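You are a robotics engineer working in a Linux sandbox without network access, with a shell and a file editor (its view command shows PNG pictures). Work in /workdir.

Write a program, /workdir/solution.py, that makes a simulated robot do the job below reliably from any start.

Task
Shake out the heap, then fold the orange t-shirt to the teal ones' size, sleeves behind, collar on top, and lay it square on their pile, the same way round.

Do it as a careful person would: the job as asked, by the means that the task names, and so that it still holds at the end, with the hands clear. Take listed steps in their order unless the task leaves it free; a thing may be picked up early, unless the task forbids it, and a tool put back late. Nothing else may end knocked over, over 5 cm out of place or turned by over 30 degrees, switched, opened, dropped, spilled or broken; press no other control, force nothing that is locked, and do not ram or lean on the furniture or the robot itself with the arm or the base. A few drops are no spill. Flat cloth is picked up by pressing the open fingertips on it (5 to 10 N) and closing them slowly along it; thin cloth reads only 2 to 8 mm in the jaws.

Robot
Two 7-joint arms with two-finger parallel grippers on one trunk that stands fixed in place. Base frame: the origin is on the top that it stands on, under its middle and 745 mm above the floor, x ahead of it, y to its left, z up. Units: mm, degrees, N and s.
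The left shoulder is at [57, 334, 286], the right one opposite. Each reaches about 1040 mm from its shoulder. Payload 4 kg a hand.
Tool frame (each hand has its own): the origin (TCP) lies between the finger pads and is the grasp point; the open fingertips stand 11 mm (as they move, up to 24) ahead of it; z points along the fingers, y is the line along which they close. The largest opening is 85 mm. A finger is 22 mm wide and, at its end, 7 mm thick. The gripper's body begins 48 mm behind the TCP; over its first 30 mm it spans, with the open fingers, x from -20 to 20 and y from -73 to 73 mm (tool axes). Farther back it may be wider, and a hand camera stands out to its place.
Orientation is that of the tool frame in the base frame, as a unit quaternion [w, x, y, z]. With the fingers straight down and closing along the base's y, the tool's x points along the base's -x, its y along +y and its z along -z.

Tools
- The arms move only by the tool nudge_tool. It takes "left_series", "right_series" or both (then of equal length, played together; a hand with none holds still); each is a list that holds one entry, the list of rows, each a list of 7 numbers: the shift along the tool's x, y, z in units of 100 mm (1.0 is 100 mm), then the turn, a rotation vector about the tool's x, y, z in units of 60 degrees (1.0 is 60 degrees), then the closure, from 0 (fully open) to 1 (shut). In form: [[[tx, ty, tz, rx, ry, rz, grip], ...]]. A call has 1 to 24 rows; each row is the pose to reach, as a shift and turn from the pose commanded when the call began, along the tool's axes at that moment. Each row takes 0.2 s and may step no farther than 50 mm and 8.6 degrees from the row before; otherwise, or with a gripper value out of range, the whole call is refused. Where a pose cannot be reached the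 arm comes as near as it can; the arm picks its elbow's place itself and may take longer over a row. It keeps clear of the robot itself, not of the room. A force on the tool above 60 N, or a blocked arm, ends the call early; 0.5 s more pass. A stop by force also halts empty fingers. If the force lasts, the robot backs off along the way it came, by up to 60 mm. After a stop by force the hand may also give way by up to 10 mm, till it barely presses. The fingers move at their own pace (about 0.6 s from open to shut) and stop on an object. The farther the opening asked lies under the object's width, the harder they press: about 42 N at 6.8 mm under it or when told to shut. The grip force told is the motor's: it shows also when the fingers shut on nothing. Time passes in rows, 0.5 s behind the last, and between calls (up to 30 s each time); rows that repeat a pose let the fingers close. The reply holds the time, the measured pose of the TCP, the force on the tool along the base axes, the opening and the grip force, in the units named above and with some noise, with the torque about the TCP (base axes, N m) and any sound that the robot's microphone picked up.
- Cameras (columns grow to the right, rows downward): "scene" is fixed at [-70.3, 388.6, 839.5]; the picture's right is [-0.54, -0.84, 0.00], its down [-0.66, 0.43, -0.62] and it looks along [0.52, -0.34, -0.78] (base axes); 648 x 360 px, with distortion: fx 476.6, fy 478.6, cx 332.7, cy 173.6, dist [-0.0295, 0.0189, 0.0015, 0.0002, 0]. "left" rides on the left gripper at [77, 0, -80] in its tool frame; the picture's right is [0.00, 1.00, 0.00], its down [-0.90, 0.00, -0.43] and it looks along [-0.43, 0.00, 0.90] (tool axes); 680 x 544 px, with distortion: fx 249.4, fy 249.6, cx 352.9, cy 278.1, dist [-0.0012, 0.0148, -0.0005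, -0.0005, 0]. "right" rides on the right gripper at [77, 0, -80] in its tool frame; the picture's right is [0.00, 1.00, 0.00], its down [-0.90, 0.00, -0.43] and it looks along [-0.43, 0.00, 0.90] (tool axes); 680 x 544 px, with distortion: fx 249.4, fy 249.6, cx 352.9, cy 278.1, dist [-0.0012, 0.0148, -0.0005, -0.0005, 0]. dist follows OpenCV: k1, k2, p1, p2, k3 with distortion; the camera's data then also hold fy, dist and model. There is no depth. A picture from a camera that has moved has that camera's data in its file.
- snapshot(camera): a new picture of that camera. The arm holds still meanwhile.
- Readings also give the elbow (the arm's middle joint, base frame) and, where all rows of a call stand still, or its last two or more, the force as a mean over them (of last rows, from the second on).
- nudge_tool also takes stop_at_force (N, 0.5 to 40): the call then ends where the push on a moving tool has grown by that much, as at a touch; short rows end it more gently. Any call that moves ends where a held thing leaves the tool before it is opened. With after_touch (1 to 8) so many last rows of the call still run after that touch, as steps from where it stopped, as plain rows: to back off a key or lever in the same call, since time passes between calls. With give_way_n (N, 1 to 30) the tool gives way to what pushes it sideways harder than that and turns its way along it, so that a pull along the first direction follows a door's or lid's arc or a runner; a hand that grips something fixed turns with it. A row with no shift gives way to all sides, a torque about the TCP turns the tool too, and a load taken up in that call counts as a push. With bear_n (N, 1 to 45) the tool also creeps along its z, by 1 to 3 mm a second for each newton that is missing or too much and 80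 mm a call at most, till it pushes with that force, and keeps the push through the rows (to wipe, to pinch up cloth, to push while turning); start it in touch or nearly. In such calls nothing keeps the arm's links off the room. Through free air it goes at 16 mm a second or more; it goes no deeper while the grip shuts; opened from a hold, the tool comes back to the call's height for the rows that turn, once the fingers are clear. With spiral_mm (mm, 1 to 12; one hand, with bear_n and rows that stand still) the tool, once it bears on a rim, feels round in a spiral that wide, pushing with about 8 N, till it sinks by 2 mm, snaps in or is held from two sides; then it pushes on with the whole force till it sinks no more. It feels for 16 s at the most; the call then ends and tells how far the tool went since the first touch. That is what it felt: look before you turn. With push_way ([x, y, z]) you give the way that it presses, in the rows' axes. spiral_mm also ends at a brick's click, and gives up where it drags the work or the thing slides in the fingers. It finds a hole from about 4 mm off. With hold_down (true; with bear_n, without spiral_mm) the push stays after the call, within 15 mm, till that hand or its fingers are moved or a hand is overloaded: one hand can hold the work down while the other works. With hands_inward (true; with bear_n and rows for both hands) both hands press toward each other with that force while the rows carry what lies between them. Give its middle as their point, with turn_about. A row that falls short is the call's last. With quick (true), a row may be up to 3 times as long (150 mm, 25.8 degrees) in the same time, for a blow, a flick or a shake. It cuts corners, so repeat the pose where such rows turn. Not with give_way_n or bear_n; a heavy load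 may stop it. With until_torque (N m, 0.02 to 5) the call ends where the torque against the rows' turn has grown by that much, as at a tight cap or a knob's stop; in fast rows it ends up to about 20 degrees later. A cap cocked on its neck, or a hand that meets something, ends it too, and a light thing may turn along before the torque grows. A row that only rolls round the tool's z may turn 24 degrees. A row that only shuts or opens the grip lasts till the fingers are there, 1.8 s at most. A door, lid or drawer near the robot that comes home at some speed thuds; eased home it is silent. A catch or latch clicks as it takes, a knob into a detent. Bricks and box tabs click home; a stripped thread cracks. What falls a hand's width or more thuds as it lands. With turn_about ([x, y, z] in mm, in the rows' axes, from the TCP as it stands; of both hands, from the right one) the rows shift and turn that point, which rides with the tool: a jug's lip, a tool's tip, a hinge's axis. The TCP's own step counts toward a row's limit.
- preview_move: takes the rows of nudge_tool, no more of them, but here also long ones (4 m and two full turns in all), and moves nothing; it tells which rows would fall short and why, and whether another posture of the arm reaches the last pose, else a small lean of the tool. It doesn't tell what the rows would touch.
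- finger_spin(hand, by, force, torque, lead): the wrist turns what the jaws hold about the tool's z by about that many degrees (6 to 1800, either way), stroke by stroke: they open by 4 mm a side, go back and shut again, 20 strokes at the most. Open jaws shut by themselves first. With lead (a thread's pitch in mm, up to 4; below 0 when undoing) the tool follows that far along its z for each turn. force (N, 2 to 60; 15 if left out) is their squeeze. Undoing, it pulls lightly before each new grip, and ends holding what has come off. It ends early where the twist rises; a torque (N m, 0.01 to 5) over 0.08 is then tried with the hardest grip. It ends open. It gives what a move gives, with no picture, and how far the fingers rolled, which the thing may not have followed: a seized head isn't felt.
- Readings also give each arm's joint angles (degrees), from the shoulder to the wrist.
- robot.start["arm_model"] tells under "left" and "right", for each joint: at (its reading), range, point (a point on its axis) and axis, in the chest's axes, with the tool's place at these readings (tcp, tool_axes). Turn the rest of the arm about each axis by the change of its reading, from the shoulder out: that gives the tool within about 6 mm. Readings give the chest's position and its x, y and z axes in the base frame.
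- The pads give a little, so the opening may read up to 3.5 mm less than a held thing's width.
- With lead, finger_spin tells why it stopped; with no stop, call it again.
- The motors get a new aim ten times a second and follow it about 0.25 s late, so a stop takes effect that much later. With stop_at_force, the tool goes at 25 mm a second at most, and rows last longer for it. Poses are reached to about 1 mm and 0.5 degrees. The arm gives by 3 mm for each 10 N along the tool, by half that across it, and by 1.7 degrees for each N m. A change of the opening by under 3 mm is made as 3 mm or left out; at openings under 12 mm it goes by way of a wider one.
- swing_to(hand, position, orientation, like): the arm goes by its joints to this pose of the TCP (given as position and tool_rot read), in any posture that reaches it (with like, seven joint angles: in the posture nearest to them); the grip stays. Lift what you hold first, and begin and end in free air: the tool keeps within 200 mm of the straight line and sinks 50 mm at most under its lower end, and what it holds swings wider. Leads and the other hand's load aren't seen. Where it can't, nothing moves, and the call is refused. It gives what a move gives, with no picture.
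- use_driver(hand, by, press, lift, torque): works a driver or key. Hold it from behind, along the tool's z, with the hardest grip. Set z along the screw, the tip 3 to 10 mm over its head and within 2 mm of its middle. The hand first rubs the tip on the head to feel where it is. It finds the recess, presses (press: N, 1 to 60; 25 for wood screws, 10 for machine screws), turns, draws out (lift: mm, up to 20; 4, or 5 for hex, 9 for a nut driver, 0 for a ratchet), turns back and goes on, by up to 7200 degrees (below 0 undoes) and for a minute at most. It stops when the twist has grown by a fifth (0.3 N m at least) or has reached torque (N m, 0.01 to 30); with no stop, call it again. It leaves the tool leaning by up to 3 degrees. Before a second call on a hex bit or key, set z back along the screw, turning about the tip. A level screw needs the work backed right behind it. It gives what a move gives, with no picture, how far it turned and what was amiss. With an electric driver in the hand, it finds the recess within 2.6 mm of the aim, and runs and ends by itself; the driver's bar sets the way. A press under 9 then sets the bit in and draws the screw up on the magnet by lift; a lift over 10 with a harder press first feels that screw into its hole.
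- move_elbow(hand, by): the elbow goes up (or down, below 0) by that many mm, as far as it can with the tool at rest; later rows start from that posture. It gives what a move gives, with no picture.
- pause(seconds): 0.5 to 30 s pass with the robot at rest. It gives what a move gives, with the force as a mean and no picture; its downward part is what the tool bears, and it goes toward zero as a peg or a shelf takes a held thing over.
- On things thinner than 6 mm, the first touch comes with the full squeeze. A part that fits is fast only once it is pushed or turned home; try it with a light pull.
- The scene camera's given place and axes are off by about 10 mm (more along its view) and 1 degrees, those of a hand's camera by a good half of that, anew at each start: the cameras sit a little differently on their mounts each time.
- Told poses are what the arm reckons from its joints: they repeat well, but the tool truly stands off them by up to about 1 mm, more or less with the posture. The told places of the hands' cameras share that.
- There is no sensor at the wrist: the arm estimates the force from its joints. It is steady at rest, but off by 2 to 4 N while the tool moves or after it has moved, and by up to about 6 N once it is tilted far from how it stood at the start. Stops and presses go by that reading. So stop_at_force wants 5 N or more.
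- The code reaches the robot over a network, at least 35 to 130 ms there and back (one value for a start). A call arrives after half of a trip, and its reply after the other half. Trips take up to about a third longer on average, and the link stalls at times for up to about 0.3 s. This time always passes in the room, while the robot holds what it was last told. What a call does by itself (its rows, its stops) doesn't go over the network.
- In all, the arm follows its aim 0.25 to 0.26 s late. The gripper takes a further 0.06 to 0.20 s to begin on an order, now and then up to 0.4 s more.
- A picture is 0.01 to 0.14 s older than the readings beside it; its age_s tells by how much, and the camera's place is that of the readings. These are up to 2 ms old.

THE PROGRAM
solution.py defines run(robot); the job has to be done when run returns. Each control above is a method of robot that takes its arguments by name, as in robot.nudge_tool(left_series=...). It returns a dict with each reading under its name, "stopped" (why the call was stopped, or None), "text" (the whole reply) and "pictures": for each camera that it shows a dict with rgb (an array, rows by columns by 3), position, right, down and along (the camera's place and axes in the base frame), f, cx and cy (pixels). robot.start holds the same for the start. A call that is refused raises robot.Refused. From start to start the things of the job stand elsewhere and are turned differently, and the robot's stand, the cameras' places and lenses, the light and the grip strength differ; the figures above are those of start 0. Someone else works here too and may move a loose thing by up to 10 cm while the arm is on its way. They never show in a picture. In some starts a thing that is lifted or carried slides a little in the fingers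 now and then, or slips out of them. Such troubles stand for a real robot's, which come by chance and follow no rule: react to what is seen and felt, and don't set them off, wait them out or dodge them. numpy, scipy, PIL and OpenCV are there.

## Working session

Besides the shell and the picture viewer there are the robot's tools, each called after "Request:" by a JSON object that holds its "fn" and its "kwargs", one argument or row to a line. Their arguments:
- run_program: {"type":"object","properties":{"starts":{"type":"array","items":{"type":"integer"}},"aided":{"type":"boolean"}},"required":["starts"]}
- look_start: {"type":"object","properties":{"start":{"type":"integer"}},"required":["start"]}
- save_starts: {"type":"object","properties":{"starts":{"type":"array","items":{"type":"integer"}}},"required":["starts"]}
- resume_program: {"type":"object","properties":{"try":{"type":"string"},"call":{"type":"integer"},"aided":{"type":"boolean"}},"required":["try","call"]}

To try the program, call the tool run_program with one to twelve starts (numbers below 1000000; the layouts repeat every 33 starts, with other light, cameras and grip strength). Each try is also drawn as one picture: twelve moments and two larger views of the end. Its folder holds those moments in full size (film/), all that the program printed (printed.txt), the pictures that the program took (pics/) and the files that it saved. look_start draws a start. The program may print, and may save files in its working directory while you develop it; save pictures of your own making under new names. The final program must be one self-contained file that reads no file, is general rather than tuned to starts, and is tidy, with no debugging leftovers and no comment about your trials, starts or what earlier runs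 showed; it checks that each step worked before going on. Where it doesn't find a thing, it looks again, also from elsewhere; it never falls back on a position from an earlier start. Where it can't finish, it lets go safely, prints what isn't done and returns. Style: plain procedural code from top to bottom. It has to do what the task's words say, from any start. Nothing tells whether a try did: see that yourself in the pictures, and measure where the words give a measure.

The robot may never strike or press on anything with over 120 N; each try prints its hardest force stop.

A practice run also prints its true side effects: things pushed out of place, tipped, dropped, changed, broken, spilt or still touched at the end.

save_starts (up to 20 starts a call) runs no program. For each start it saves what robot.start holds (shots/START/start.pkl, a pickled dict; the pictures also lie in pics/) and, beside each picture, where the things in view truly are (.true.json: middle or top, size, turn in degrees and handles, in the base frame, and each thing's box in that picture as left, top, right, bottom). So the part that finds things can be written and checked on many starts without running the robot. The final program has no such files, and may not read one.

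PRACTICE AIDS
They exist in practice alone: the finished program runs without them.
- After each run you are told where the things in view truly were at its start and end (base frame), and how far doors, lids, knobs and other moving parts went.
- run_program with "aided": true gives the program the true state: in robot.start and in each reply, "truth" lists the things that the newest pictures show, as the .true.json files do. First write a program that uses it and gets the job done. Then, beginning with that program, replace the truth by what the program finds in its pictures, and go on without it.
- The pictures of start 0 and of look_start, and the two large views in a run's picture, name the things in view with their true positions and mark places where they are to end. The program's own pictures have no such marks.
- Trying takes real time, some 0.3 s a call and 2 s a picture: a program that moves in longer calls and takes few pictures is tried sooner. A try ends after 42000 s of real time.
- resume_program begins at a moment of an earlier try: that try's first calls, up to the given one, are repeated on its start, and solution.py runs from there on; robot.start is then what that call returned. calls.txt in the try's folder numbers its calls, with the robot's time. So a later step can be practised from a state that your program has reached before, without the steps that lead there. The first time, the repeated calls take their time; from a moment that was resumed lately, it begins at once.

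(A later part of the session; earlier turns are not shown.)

View /workdir/pics/v.png

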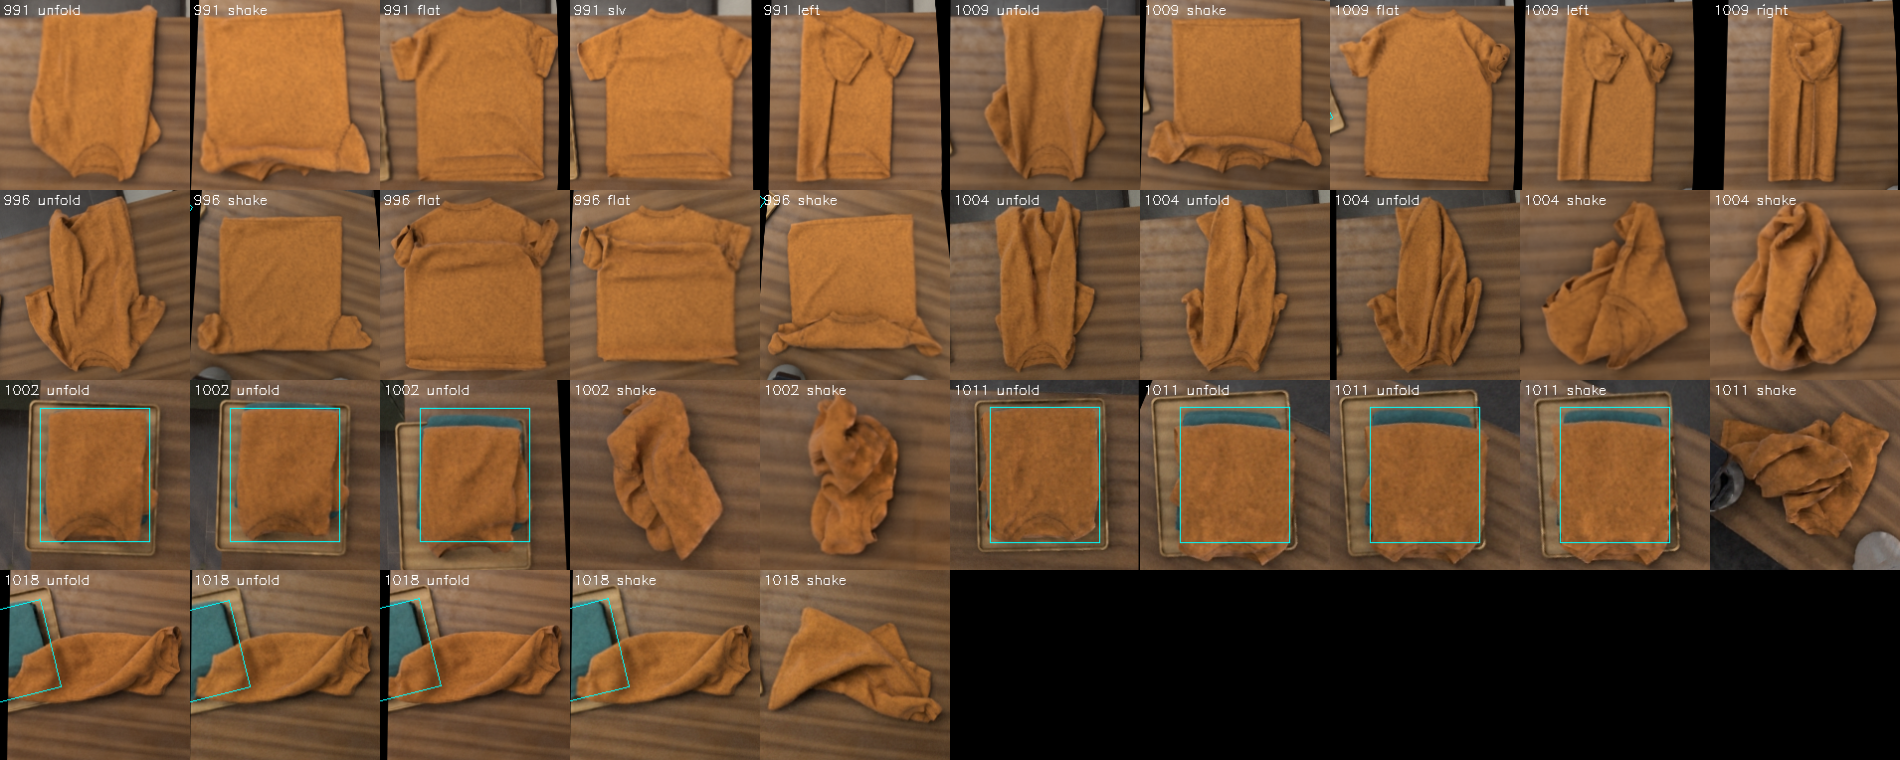

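```bash
cd /workdir; ls; ls src old dev | head -150; wc -l old/030src/*.py; cat dev/mk.sh
```

```text
__pycache__
dev
log.txt
old
pics
runs
shots
solution.py
src
start0
dev:
act.py
c1.py
c2.py
c3.py
c4.py
c5.py
c6.py
cap.py
dry.py
dry2.py
e1.py
e2.py
e3.py
e4.py
e5.py
e6.py
e7.py
e8.py
ed.py
env.py
f.py
g.py
g2.py
g3.py
g4.py
g5.py
h1.py
h2.py
h3.py
h4.py
hook.py
j1.py
j2.py
k1.py
k2.py
k3.py
l.sh
lay.py
lay2.py
layouts.json
lg.sh
lib0.py
lib1.py
m1.py
m2.py
mk.sh
mk2.sh
n1.py
n2.py
n3.py
n4.py
n5.py
n6.py
n7.py
n8.py
p1.py
plan.py
q1.py
q10.py
q2.py
q3.py
q4.py
q5.py
q6.py
q7.py
q8.py
q9.py
r.sh
rep.py
res.py
s1.py
st_024_297_5.txt
st_024_302_7.txt
stages
state.py
t1.py
t2.py
tables.py
tb.py
u.py
util.py
v1.py
v2.py
v3.py
v4.py
v5.py
v6.py
v7.py
v8.py
w.py
w2.py
x16.py
x19.py
x22.py
x23.py
x25.py
x27.py
x32.py
x33.py
x35.py
xv.py

old:
012
013
014
015
016
017
018
020
024
029
030
030src
033src

src:
a_motion.py
b_plan.py
c_see.py
d_steps.py
e_cloth.py
f_run.py
  203 old/030src/a_motion.py
  245 old/030src/b_plan.py
  267 old/030src/c_see.py
  296 old/030src/d_steps.py
  301 old/030src/e_cloth.py
   91 old/030src/f_run.py
 1403 total
#!/bin/sh
# clean build
cd /workdir; python3 - <<'P'
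import glob
open('solution.py','w').write('\n\n\n'.join(open(f).read().strip('\n') for f in sorted(glob.glob('src/*.py')))+'\n')
P
python3 -m py_compile solution.py && wc solution.py
```

```bash
cd /workdir; mkdir -p old/035src; cp src/*.py old/035src/; cp old/030src/*.py src/; sh dev/mk.sh; cat src/a_motion.py src/b_plan.py
```

```text
 1404  8921 65109 solution.py
"""Shake out a heaped t-shirt, fold it and lay it on a pile of folded ones, with two arms.

The table, the pile, its tray and the heap are found with the hand cameras. Where the tray is in the way it is slid
aside, and put back at the end. The shirt is shaken out by its sleeves, laid face down by its hem, folded in at both
sides and then in half, and drawn onto the pile with its front up. It is looked at after every step.

A hand's pose is seven numbers: x, y, z of the shut fingertips, yaw, the wrist's lean toward x and toward y,
and the opening. At yaw 0 the fingers close along y. A "way" is a heading in the table's plane; "along" and
"across" (to the left) are measured from it. Units are mm and degrees.
"""
import cv2
import numpy as np
from scipy import ndimage
from scipy.optimize import least_squares
from scipy.spatial.transform import Rotation as Rot

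HANDS = ("left", "right")
SIDES = (1, -1)
SHOULDERS = np.array([[60.0, 330.0, 286.0], [60.0, -330.0, 286.0]])
UPPER_ARM, FOREARM, HAND, TIP = 421.0, 314.0, 309.5, 24.4
ROUNDING = 5.5  # by so much a folded shirt's shaded edge reaches beyond its outline in a picture
PATIENCE = 480  # s after which the job is not begun anew

# The robot, its last readings, the hands' aims, and what has been found of the room.
S = {}


class Setback(Exception):
    """A step did not go as it should."""


class Knock(Exception):
    """An arm has run into something, so the room is not as it is thought to be."""


def require(condition, trouble):
    if not condition:
        raise Setback(trouble)


# ---------------------------------------------------------------- geometry

def unit(way):
    return np.array([np.cos(np.radians(way)), np.sin(np.radians(way))])


def axes(way):
    return np.array([unit(way), unit(way + 90)])


def heading(v):
    return np.degrees(np.arctan2(v[..., 1], v[..., 0]))


def wrap(angle):
    return (angle + 180) % 360 - 180


def length(v):
    return np.linalg.norm(v, axis=-1)


def box_distance(points, centre, way, half):
    """Signed distance in the plane from points to a rectangle."""
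    beyond = np.abs(local(points[..., :2], centre, way)) - half
    return length(np.maximum(beyond, 0)) + np.minimum(beyond.max(-1), 0)


def box_corners(half):
    return half * np.array([(1, 1), (1, -1), (-1, -1), (-1, 1)])


def distance_to(thing, points):
    return box_distance(points, *(S[thing][name] for name in ("centre", "way", "half")))


def past_edges(points):
    """How far points lie beyond each of the table's edges."""
    return points[..., :2] @ unit(S["table"][0]) - S["table"][1]


def out_of_bounds(points, slack=15):
    """The room is not surveyed, so the arms reach out past the table only toward the front and the left."""
    return (past_edges(points) - np.where(np.abs(wrap(S["table"][0] - 25)) < 85, 220, slack)).max(-1)


def local(points, origin, way):
    return (points - origin) @ axes(way).T


def frame(origin, way):
    """A function that makes poses from measures along and across a way."""
    def pose(along, across, z, yaw=0, opening=0, lean=(0, 0)):
        return np.array([*(origin + (along, across) @ axes(way)), z, way + yaw, *(lean @ axes(way)), opening], float)
    return pose


def orient(q):
    lean = Rot.from_rotvec([-q[5], q[4], 0], degrees=True)
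    return lean * Rot.from_euler("z", q[3], degrees=True) * Rot.from_quat([0, 1, 0, 0])


def behind(q, by):
    """The point so far behind the fingertips."""
    return q[:3] - orient(q).apply([0, 0, by])


def alter(q, by=(0, 0, 0), back=0.0, opening=None):
    return np.array([*(behind(q, back) + by), *q[3:6], q[6] if opening is None else opening])


# ---------------------------------------------------------------- moving

def call(name, **arguments):
    try:
        reply = getattr(S["robot"], name)(**arguments)
    except S["robot"].Refused as refusal:
        raise Setback(str(refusal)) from refusal
    if "left_position" in reply:
        S["now"] = reply
    return reply


def reading(k, name):
    return np.array(S["now"][f"{HANDS[k]}_{name}"], float)


def measured(k):
    """The pose of hand k, with the yaw counted on as the last joint has turned."""
    turn = Rot.from_quat(np.roll(reading(k, "tool_rot"), -1))
    up = -turn.apply([0, 0, 1])
    lean = unit(heading(up)) * np.degrees(np.arccos(np.clip(up[2], -1, 1)))
    yaw = heading((Rot.from_rotvec([lean[1], -lean[0], 0], degrees=True) * turn).apply([-1, 0, 0]))
    tcp = reading(k, "position")
    rough = heading(tcp + up * HAND - SHOULDERS[k]) + 180 - SIDES[k] * reading(k, "joint angles")[6]
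    return np.array([*(tcp - up * TIP), rough + wrap(yaw - rough), *lean, reading(k, "finger_gap")])


def series(path):
    """The rows that lead both hands through a list of pairs of poses."""
    rows = {}
    for k, hand in enumerate(HANDS):
        start, into = behind(S["aim"][k], TIP), orient(S["aim"][k]).inv()
        rows[hand + "_series"] = [[
            np.r_[into.apply(behind(q, TIP) - start) / 100, (into * orient(q)).as_rotvec(degrees=True) / 60,
                  np.clip(1 - q[6] / 85, 0, 1)].tolist() for q in np.array(path)[:, k]]]
    return rows


def subdivide(keys, step):
    """Pairs of poses that lead from the hands' aims through some keys, at most step mm apart."""
    path = [S["aim"]]
    for pair in np.array(keys):
        far = max(length(behind(a, TIP) - behind(b, TIP)) for a, b in zip(pair, path[-1]))
        change = pair - path[-1]
        turn = (np.abs(change[:, 3]) + length(change[:, 4:6])).max()
        rows = int(np.ceil(max(1, far / step, turn / (20 if step > 49 else 8.3))))
        path += list(np.linspace(path[-1], pair, rows + 1)[1:])
    return np.array(path[1:])


def links(k, joints):
    """The places of an arm's joints and of its TCP, the joints' axes, and the tool's turn."""
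    model = S["model"][HANDS[k]]
    points, shafts = np.array([*model["point"], model["tcp"]]) + S["now"]["chest position"], np.array(model["axis"], float)
    turn = Rot.from_matrix(np.transpose(model["tool_axes"]))
    for i, angle in enumerate(joints - model["at"]):
        bend = Rot.from_rotvec(shafts[i] * angle, degrees=True)
        points[i:], shafts[i:], turn = bend.apply(points[i:] - points[i]) + points[i], bend.apply(shafts[i:]), bend * turn
    return points, shafts, turn


def elbows_clear(keys):
    """Whether the elbows keep within bounds on the way, given that the joints always move as little as they can."""
    for k in (0, 1):
        joints, out = reading(k, "joint angles"), []
        for q in np.repeat(subdivide(keys, 48)[:, k], 2, axis=0):
            points, shafts, turn = links(k, joints)
            miss = np.r_[(behind(q, TIP) - points[7]) / 1000, (orient(q) * turn.inv()).as_rotvec()]
            rates = np.vstack([np.cross(shafts, points[7] - points[:7]).T / 1000, shafts.T])
            change = np.degrees(np.linalg.lstsq(rates, miss, rcond=0.003)[0])
            joints = joints + change / max(1, np.abs(change).max() / 15)
            out.append(out_of_bounds(points[3]))
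        if max(out) > max(-52, out[0] + 5):
            return False
    return True


def track(keys, step=48.0, **options):
    """Move both hands through pairs of poses, by at most step mm a row."""
    if not elbows_clear(keys):
        raise Setback("an elbow would swing out too far")
    path = subdivide(keys, step)
    for first in range(0, len(path), 24):
        part = path[first:first + 24]
        reply = call("nudge_tool", **series(part), quick=step > 49, **options)
        S["aim"] = part[-1]
        if reply["stopped"] or "out of reach" in reply["text"]:
            S["aim"] = np.array([measured(k) for k in (0, 1)])
            S["aim"][:, 6] *= S["aim"][:, 6] > 18
            trouble = reply["stopped"] or "an arm fell short"
            raise Knock(trouble) if "passed its limit" in trouble else Setback(trouble)


# ---------------------------------------------------------------- planning

# Balls that cover a hand: place in the tool frame, share of the opening added to y, radius.
HAND_BALLS = np.array([
    [0, 4, 8, 0.5, 13], [0, -4, 8, -0.5, 13], [0, 12, -25, 0.5, 18], [0, -12, -25, -0.5, 18],
    [0, 38, -58, 0.21, 19], [0, -38, -58, -0.21, 19], [0, 0, -95, 0, 43], [-38, 0, -95, 0, 26],
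    [85, 0, -92, 0, 20], [55, 28, -150, 0, 22], [55, -28, -150, 0, 22], [0, 0, -145, 0, 43],
    [0, 0, -200, 0, 43], [0, 0, -255, 0, 48], [0, 0, -HAND, 0, 60]])
RADII = np.r_[HAND_BALLS[:, 4], 46, 46, 48, 66, 52, 52, 52, 52].astype(np.float32)
# Balls that cover the arms' feet and the mast between them.
POSTS = np.array(
    [[60, s * 330, z, r] for s in SIDES for z, r in ((15, 50), (60, 50), (105, 50), (150, 52), (205, 58), (286, 68))]
    + [[0, 0, 30, 52], [45, 0, 115, 32], [0, 0, 110, 36]]
    + [[35 - 0.21 * z, 0, z, 26] for z in range(160, 800, 55)], np.float32)
EFFORT = 800  # the cost of sliding the tray aside, against that of working in cramped room


def over(x):
    return np.maximum(x, 0) ** 2


def dot(a, b):
    return (a * b).sum(-1)


def distances(a, b):
    return np.sqrt(np.abs(dot(a, a)[..., None] + dot(b, b)[..., None, :] - 2 * a @ np.swapaxes(b, -1, -2)))


def arm(k, q):
    """For poses of hand k with the elbow up: the balls that cover the arm, its joint angles, and the tool's y."""
    lean = Rot.from_rotvec((q[..., [5, 4, 4]] * [-1, 1, 0]).reshape(-1, 3), degrees=True).as_matrix()
    lean = lean.reshape(*q.shape[:-1], 3, 3)
    c, s = unit(q[..., 3:4])
    x, y, z = -c * lean[..., 0] - s * lean[..., 1], c * lean[..., 1] - s * lean[..., 0], -lean[..., 2]
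    hand = (q[..., :3] - TIP * z)[..., None, :] + HAND_BALLS[:, :4] @ np.stack([x, y, z, y * q[..., 6:]], -2)
    reach = hand[..., -1, :] - SHOULDERS[k]
    far, way = length(reach), heading(reach)
    spread = np.arccos(np.clip((UPPER_ARM ** 2 + far ** 2 - FOREARM ** 2) / (2 * UPPER_ARM * far), -1, 1))
    tilt = np.arctan2(length(reach[..., :2]), reach[..., 2]) - spread
    upper = UPPER_ARM * np.stack([*(np.sin(tilt) * unit(way)), np.cos(tilt)], -1)
    fore, left = (reach - upper) / FOREARM, np.stack([*unit(way + 90), 0 * way], -1)
    limbs = [upper + fore * t for t in (235, 160, 85)] + [upper * t for t in (1, 0.8, 0.6, 0.4, 0.2)]
    roll = q[..., 3] - way
    roll = roll + wrap(np.degrees(np.arctan2(-dot(fore, y), -dot(fore, x))) - roll)
    bend = [np.degrees(np.arccos(np.clip(dot(fore, v), -1, 1))) for v in (upper / UPPER_ARM, z)]
    twist = np.degrees(np.arctan2(dot(z, left), dot(z, np.cross(left, fore))))
    joints = [-SIDES[k] * way, np.degrees(tilt), 0 * way, bend[0], SIDES[k] * twist, bend[1], SIDES[k] * (180 - roll)]
    return np.concatenate([hand, SHOULDERS[k] + np.stack(limbs, -2)], -2).astype(np.float32), joints, y


def arm_strain(k, q, margin):
    """An arm's balls, how badly it nears its limits and the things around, and how uneasy the posture is."""
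    balls, joints, closing = arm(k, q)
    n = len(HAND_BALLS)
    far = length(balls[..., n - 1, :] - SHOULDERS[k])
    strain = over(255 + margin - far) + over(far - 712 + margin / 2)
    strain += 16 * over(joints[5] - 110 + margin / 3) + 4 * over(np.abs(joints[6]) - 155 + margin / 2)
    strain += over(RADII[:-4, None] + POSTS[:, 3] + margin - distances(balls[..., :-4, :], POSTS[:, :3])).max(-1).sum(-1)
    slack = np.where(np.arange(len(RADII)) < n, -60, 15)[:, None]
    strain += over(out_of_bounds(balls, slack) + RADII + margin - 12)[..., :-3].sum(-1)
    palm = balls[..., 2:9, :]
    strain += over(RADII[2:9] + 5 - palm[..., 2]).sum(-1)
    if "pile" in S:
        strain += over(RADII[2:9] - np.maximum(distance_to("pile", palm) - 4, palm[..., 2] - S["pile"]["top"] - 8)).sum(-1)
    # An upright upper arm or a hand that leans out of the arm's plane swivels the elbow; pinching fingers need to be level.
    unease = 0.15 * over(16 - joints[1]) + 6 * margin * np.sin(np.radians(joints[4:6])).prod(0) ** 2
    unease += 6 * (closing[..., 2] * q[..., 6]) ** 2 * ((q[..., 2] < 70) & (q[..., 6] > 38))
    return balls, strain, unease


def crowding(a, b, margin):
    return over(RADII[:, None] + RADII + margin - distances(a, b)).max(-1).sum(-1)


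def departure(q, wish, grip):
    """How far paths lie from their wish; after the frame in which the hands grip, their yaw counts from that one's."""
    off = q - wish
    off[:, grip + 1:, :, 3] -= off[:, grip:grip + 1, :, 3]
    return off


def relax(q, wish, weight, margin, lead, steps):
    """Bend paths (choice, frame, hand, pose) clear of trouble, near their wish; an endless weight pins a value."""
    free = np.isfinite(weight)
    weight = np.where(free, weight, 0)
    probes = np.vstack([np.zeros(7), np.eye(7)[:6] * 0.5])[:, None, None, :]
    smooth = np.array([0.002, 0.002, 0.002, 0.02, 0.03, 0.03, 0])
    apart = np.full((len(weight), 1, 1), margin, np.float32)
    apart[:lead + 1] += 30
    grip = lead + 2 if lead else 0
    size, last = free * np.array([8, 8, 8, 4, 3, 3, 0.0]), 0
    for _ in range(steps):
        (a, strain_a, unease_a), (b, strain_b, unease_b) = (arm_strain(k, q[:, :, k] + probes, margin) for k in (0, 1))
        cost = np.stack([strain_a + unease_a + crowding(a, b[0], apart), strain_b + unease_b + crowding(a[0], b, apart)], -1)
        off = departure(q, wish, grip)
        slope = 2 * weight * off
        slope[..., :6] += np.moveaxis(cost[1:] - cost[0], 0, -1) * 2
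        kink = 2 * smooth * np.diff(off, axis=1)
        slope[:, 1:] += kink
        slope[:, :-1] -= kink
        sign = np.sign(slope) * (np.abs(slope) > 0.02)
        size = size * np.where(sign * last < 0, 0.5, np.where(sign * last > 0, 1.15, 1))
        q, last = q - sign * size, sign * (sign * last >= 0)
    fine = np.concatenate(np.linspace(q[:, :-1], q[:, 1:], 4)[1:], 1)
    (a, strain_a, unease_a), (b, strain_b, unease_b) = (arm_strain(k, fine[:, :, k], margin - 6) for k in (0, 1))
    strain = (strain_a + strain_b + crowding(a, b, margin - 6)).max(1)
    return q, 5 * strain + (weight * departure(q, wish, grip) ** 2).sum((1, 2, 3)) + (unease_a + unease_b).sum(1) / 3


def wound(k, poses):
    """Poses with their yaw counted as the last joint allows."""
    middle = heading(poses[:, :3] - SHOULDERS[k]).mean() + 180
    return poses + np.eye(7)[3] * 360 * np.round((middle - poses[:, 3].mean()) / 360)


def plan(path, margin, lead=0, turns=(0,)):
    """Ways to follow a wished path of pairs of poses, best first.

    The hands may lean and yaw. With lead, so many free frames lead to the path; without, the hands go on as
    they stand. With several turns, each hand adds one of them to its yaw, and either may take either part.
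    """
    wishes, dislike = [], []
    for order in ([0, 1], [1, 0])[:len(turns)]:
        for turn in [(a, b) for a in turns for b in turns]:
            wish = np.array(path)[:, order]
            wish[..., 3] += turn
            for k in (0, 1):
                if lead:
                    wish[:, k] = wound(k, wish[:, k])
                else:
                    wish[:, k, 3] += 180 * np.round((S["aim"][k, 3] - wish[0, k, 3]) / 180)
            before = np.linspace(S["aim"], wish[0], lead + 2)[:-1]
            for pair in before[1:]:
                gap = pair[0, :2] - pair[1, :2]
                pair[:, :2] += np.outer(SIDES, unit(heading(gap + (0, 30))) * max(0, 290 - length(gap)) / 2)
            wishes.append(np.concatenate([before, wish]))
            dislike.append(0.1 * np.abs(wish[0, :, 3] - S["aim"][:, 3]).max() + 0.05 * over(wish[0, 1, 1] - wish[0, 0, 1]))
    wish, dislike = np.array(wishes), np.array(dislike)
    weight = np.full(wish.shape[1:], np.inf)
    weight[1:, :, 3:6] = 0.05, 0.02, 0.02
    weight[1:][(wish[:, 1:, :, [2, 6]] > (90, 18)).all((0, -1)), :2] = 0.03
    weight[1:lead + 1, :, :4] = 0.002, 0.002, np.inf, 0.005
    upright = wish.copy()
    upright[:, lead + 1:, :, 4:6] = 0
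    q, cost = relax(upright, wish, weight, margin, lead, 12)
    best = np.argsort(cost + dislike)[:6]
    q, cost = relax(q[best], wish[best], weight, margin, lead, 26)
    return q[np.argsort(cost + dislike[best]), 1:]


def aside(k, busy):
    """A pose in which hand k waits, clear of the other hand's poses."""
    ways, now = SIDES[k] * np.arange(-20, 101, 10.0), S["aim"][k]
    roll = np.clip(now[3] - heading(now[:3] - SHOULDERS[k]), 60, 300)
    q = np.array([frame(SHOULDERS[k, :2], way)(430, 0, 380, roll, 85) for way in ways])
    balls, strain, _ = arm_strain(k, q, 40)
    strain += crowding(balls[:, None], arm(1 - k, np.array(busy))[0], 70).max(1)
    return q[np.argmin(strain + 0.1 * length(q[:, :2] - now[:2]))]


def find_room(trunk, sleeves, pinches, passes, trays):
    """Where a shirt, the places to pinch it and the places that the hands pass fit best on the table.

    Gives a cost, an origin and a way for each of some places of the tray.
    """
    weights, half = np.r_[np.ones(len(trunk)), [0.4] * len(sleeves)], S["tray"]["half"]
    cloth, pinches, passes = np.array(trunk + sleeves), np.array(pinches), np.array(pinches + passes)
    middle = (np.max(trunk, 0) + np.min(trunk, 0)) / 2
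    spots = grid(np.array([390, -100]), 0, 190, 220, 10).reshape(-1, 1, 2)
    ways, costs = 0.6 * S["table"][0][0] + np.arange(-35, 36, 5), []
    for way in ways:
        c, p, h = (spots + (points - middle) @ axes(way) for points in (cloth, pinches, passes))
        brink = past_edges(p).max(-1)
        cost = 0.5 * over(past_edges(c).max(-1) + 15) @ weights + (2 * over(brink + 35) + 0.02 * over(brink + 110)).sum(1)
        cost += 0.0004 * over(length(h[..., None, :] - SHOULDERS[:, :2]).max(-1) - 690).sum(1)
        cost += 0.01 * over(np.abs(h[..., 1]) + 50 - SHOULDERS[0, 1]).sum(1)
        for post, closest, easy in (((20, 0), 90, 150), (SHOULDERS[0, :2], 115, 220), (SHOULDERS[1, :2], 115, 220)):
            cost += 10 * over(62 - box_distance(spots[:, 0], post, way, np.ptp(trunk, axis=0) / 2))
            cost += (4 * over(closest - length(h - post)) + 0.008 * over(easy - length(h - post))).sum(1)
        costs.append(cost + 0.1 * (way - ways.mean()) ** 2)
    costs, rooms = np.array(costs), []
    i, j = np.nonzero(costs < costs.min() + 8000)
    c, p = (np.float32(spots[j] + (points - middle) @ np.moveaxis(axes(ways[i]), 2, 0)) for points in (cloth, pinches))
    for centre, way in trays:
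        near, gripped = (box_distance(points, centre, way, half) for points in (c, p))
        cost = costs[i, j] + (0.05 * over(60 - near) + 0.7 * over(-near)) @ weights
        cost += (0.1 * over(70 - gripped) + 2 * over(40 - gripped)).sum(1)
        best = cost.argmin()
        rooms.append((cost[best], spots[j[best], 0] - middle @ axes(ways[i[best]]), ways[i[best]]))
    return rooms


def mirrored(points):
    return [(along, s * across) for along, across in points for s in SIDES]


def flat_room(trays):
    """Room for the flat shirt, from the middle of its hem toward its collar."""
    trunk = [(a, b) for a in np.linspace(0, 345, 8) for b in (-158, 0, 158)] + mirrored([(0, 70), (378, 120), (412, 60)])
    passes = mirrored([(a, 145) for a in range(55, 506, 45)] + [(10, 25), (10, 75)])
    return find_room(trunk, mirrored([(255, 200), (335, 200)]), mirrored([(15, 148), (305, 195), (8, 70)]), passes, trays)


def spread_path(half):
    """Along, across and z of the hands as they lay down, from its far edge on, a shirt that hangs by its sleeves."""
    return np.linspace((75, half, 285), (-275, min(half, 185), 62), 4)


def spread_room(trays, half=217):
    """Room to lay out a hanging shirt, from the middle of its far edge."""
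    path = spread_path(half)[:, :2]
    trunk = [(a, b) for a in np.linspace(0, -305, 5) for b in (-165, 0, 165)]
    passes = mirrored(np.vstack(np.linspace(path[:-1], path[1:], 3)))
    return find_room(trunk, mirrored([path[-1] + (-35, 35)]), mirrored([(15, 110), (-25, 190)]), passes, trays)


def tray_place():
    return S["tray"]["centre"], S["tray"]["way"]


def is_off_tray():
    return distance_to("tray", S["shirt"]["edge"]).min() > 8


def better_tray_place():
    """A place to slide the tray to, where the heap touches it or that is worth the room it makes; else None."""
    (home, turned), half, heap = tray_place(), S["tray"]["half"], S["shirt"]["edge"]
    places, efforts = [(home, turned)], [0 if is_off_tray() else np.inf]
    if efforts[0] + flat_room(places)[0][0] + spread_room(places)[0][0] < EFFORT:
        return None
    for way in turned, turned + np.clip((S["table"][0][0] - turned + 45) % 90 - 45, -22, 22):
        for centre in grid(home, S["table"][0][0], 240, 240, 20)[::2].reshape(-1, 2):
            far, jut = length(centre - home), past_edges(centre + box_corners(half) @ axes(way)).max(0)
            to_robot, to_heap = (box_distance(points, centre, way, half).min() for points in (POSTS[:13], heap))
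            away = (centre - home) @ (home - heap.mean(0)) > 0
            if away and to_robot > 100 and to_heap > 30 and jut.max() < 48 and 30 < far < 280:
                awkward = 0.2 * over(jut - 15).sum() + 0.02 * over(length(centre - SHOULDERS[:, :2]).max() - 650)
                places.append((centre, way))
                efforts.append(EFFORT + far + 2 * abs(way - turned) + awkward)
    costs = [flat[0] + spread[0] for flat, spread in zip(flat_room(places), spread_room(places))]
    best = np.argmin(np.add(costs, efforts))
    return places[best] if best else None
```

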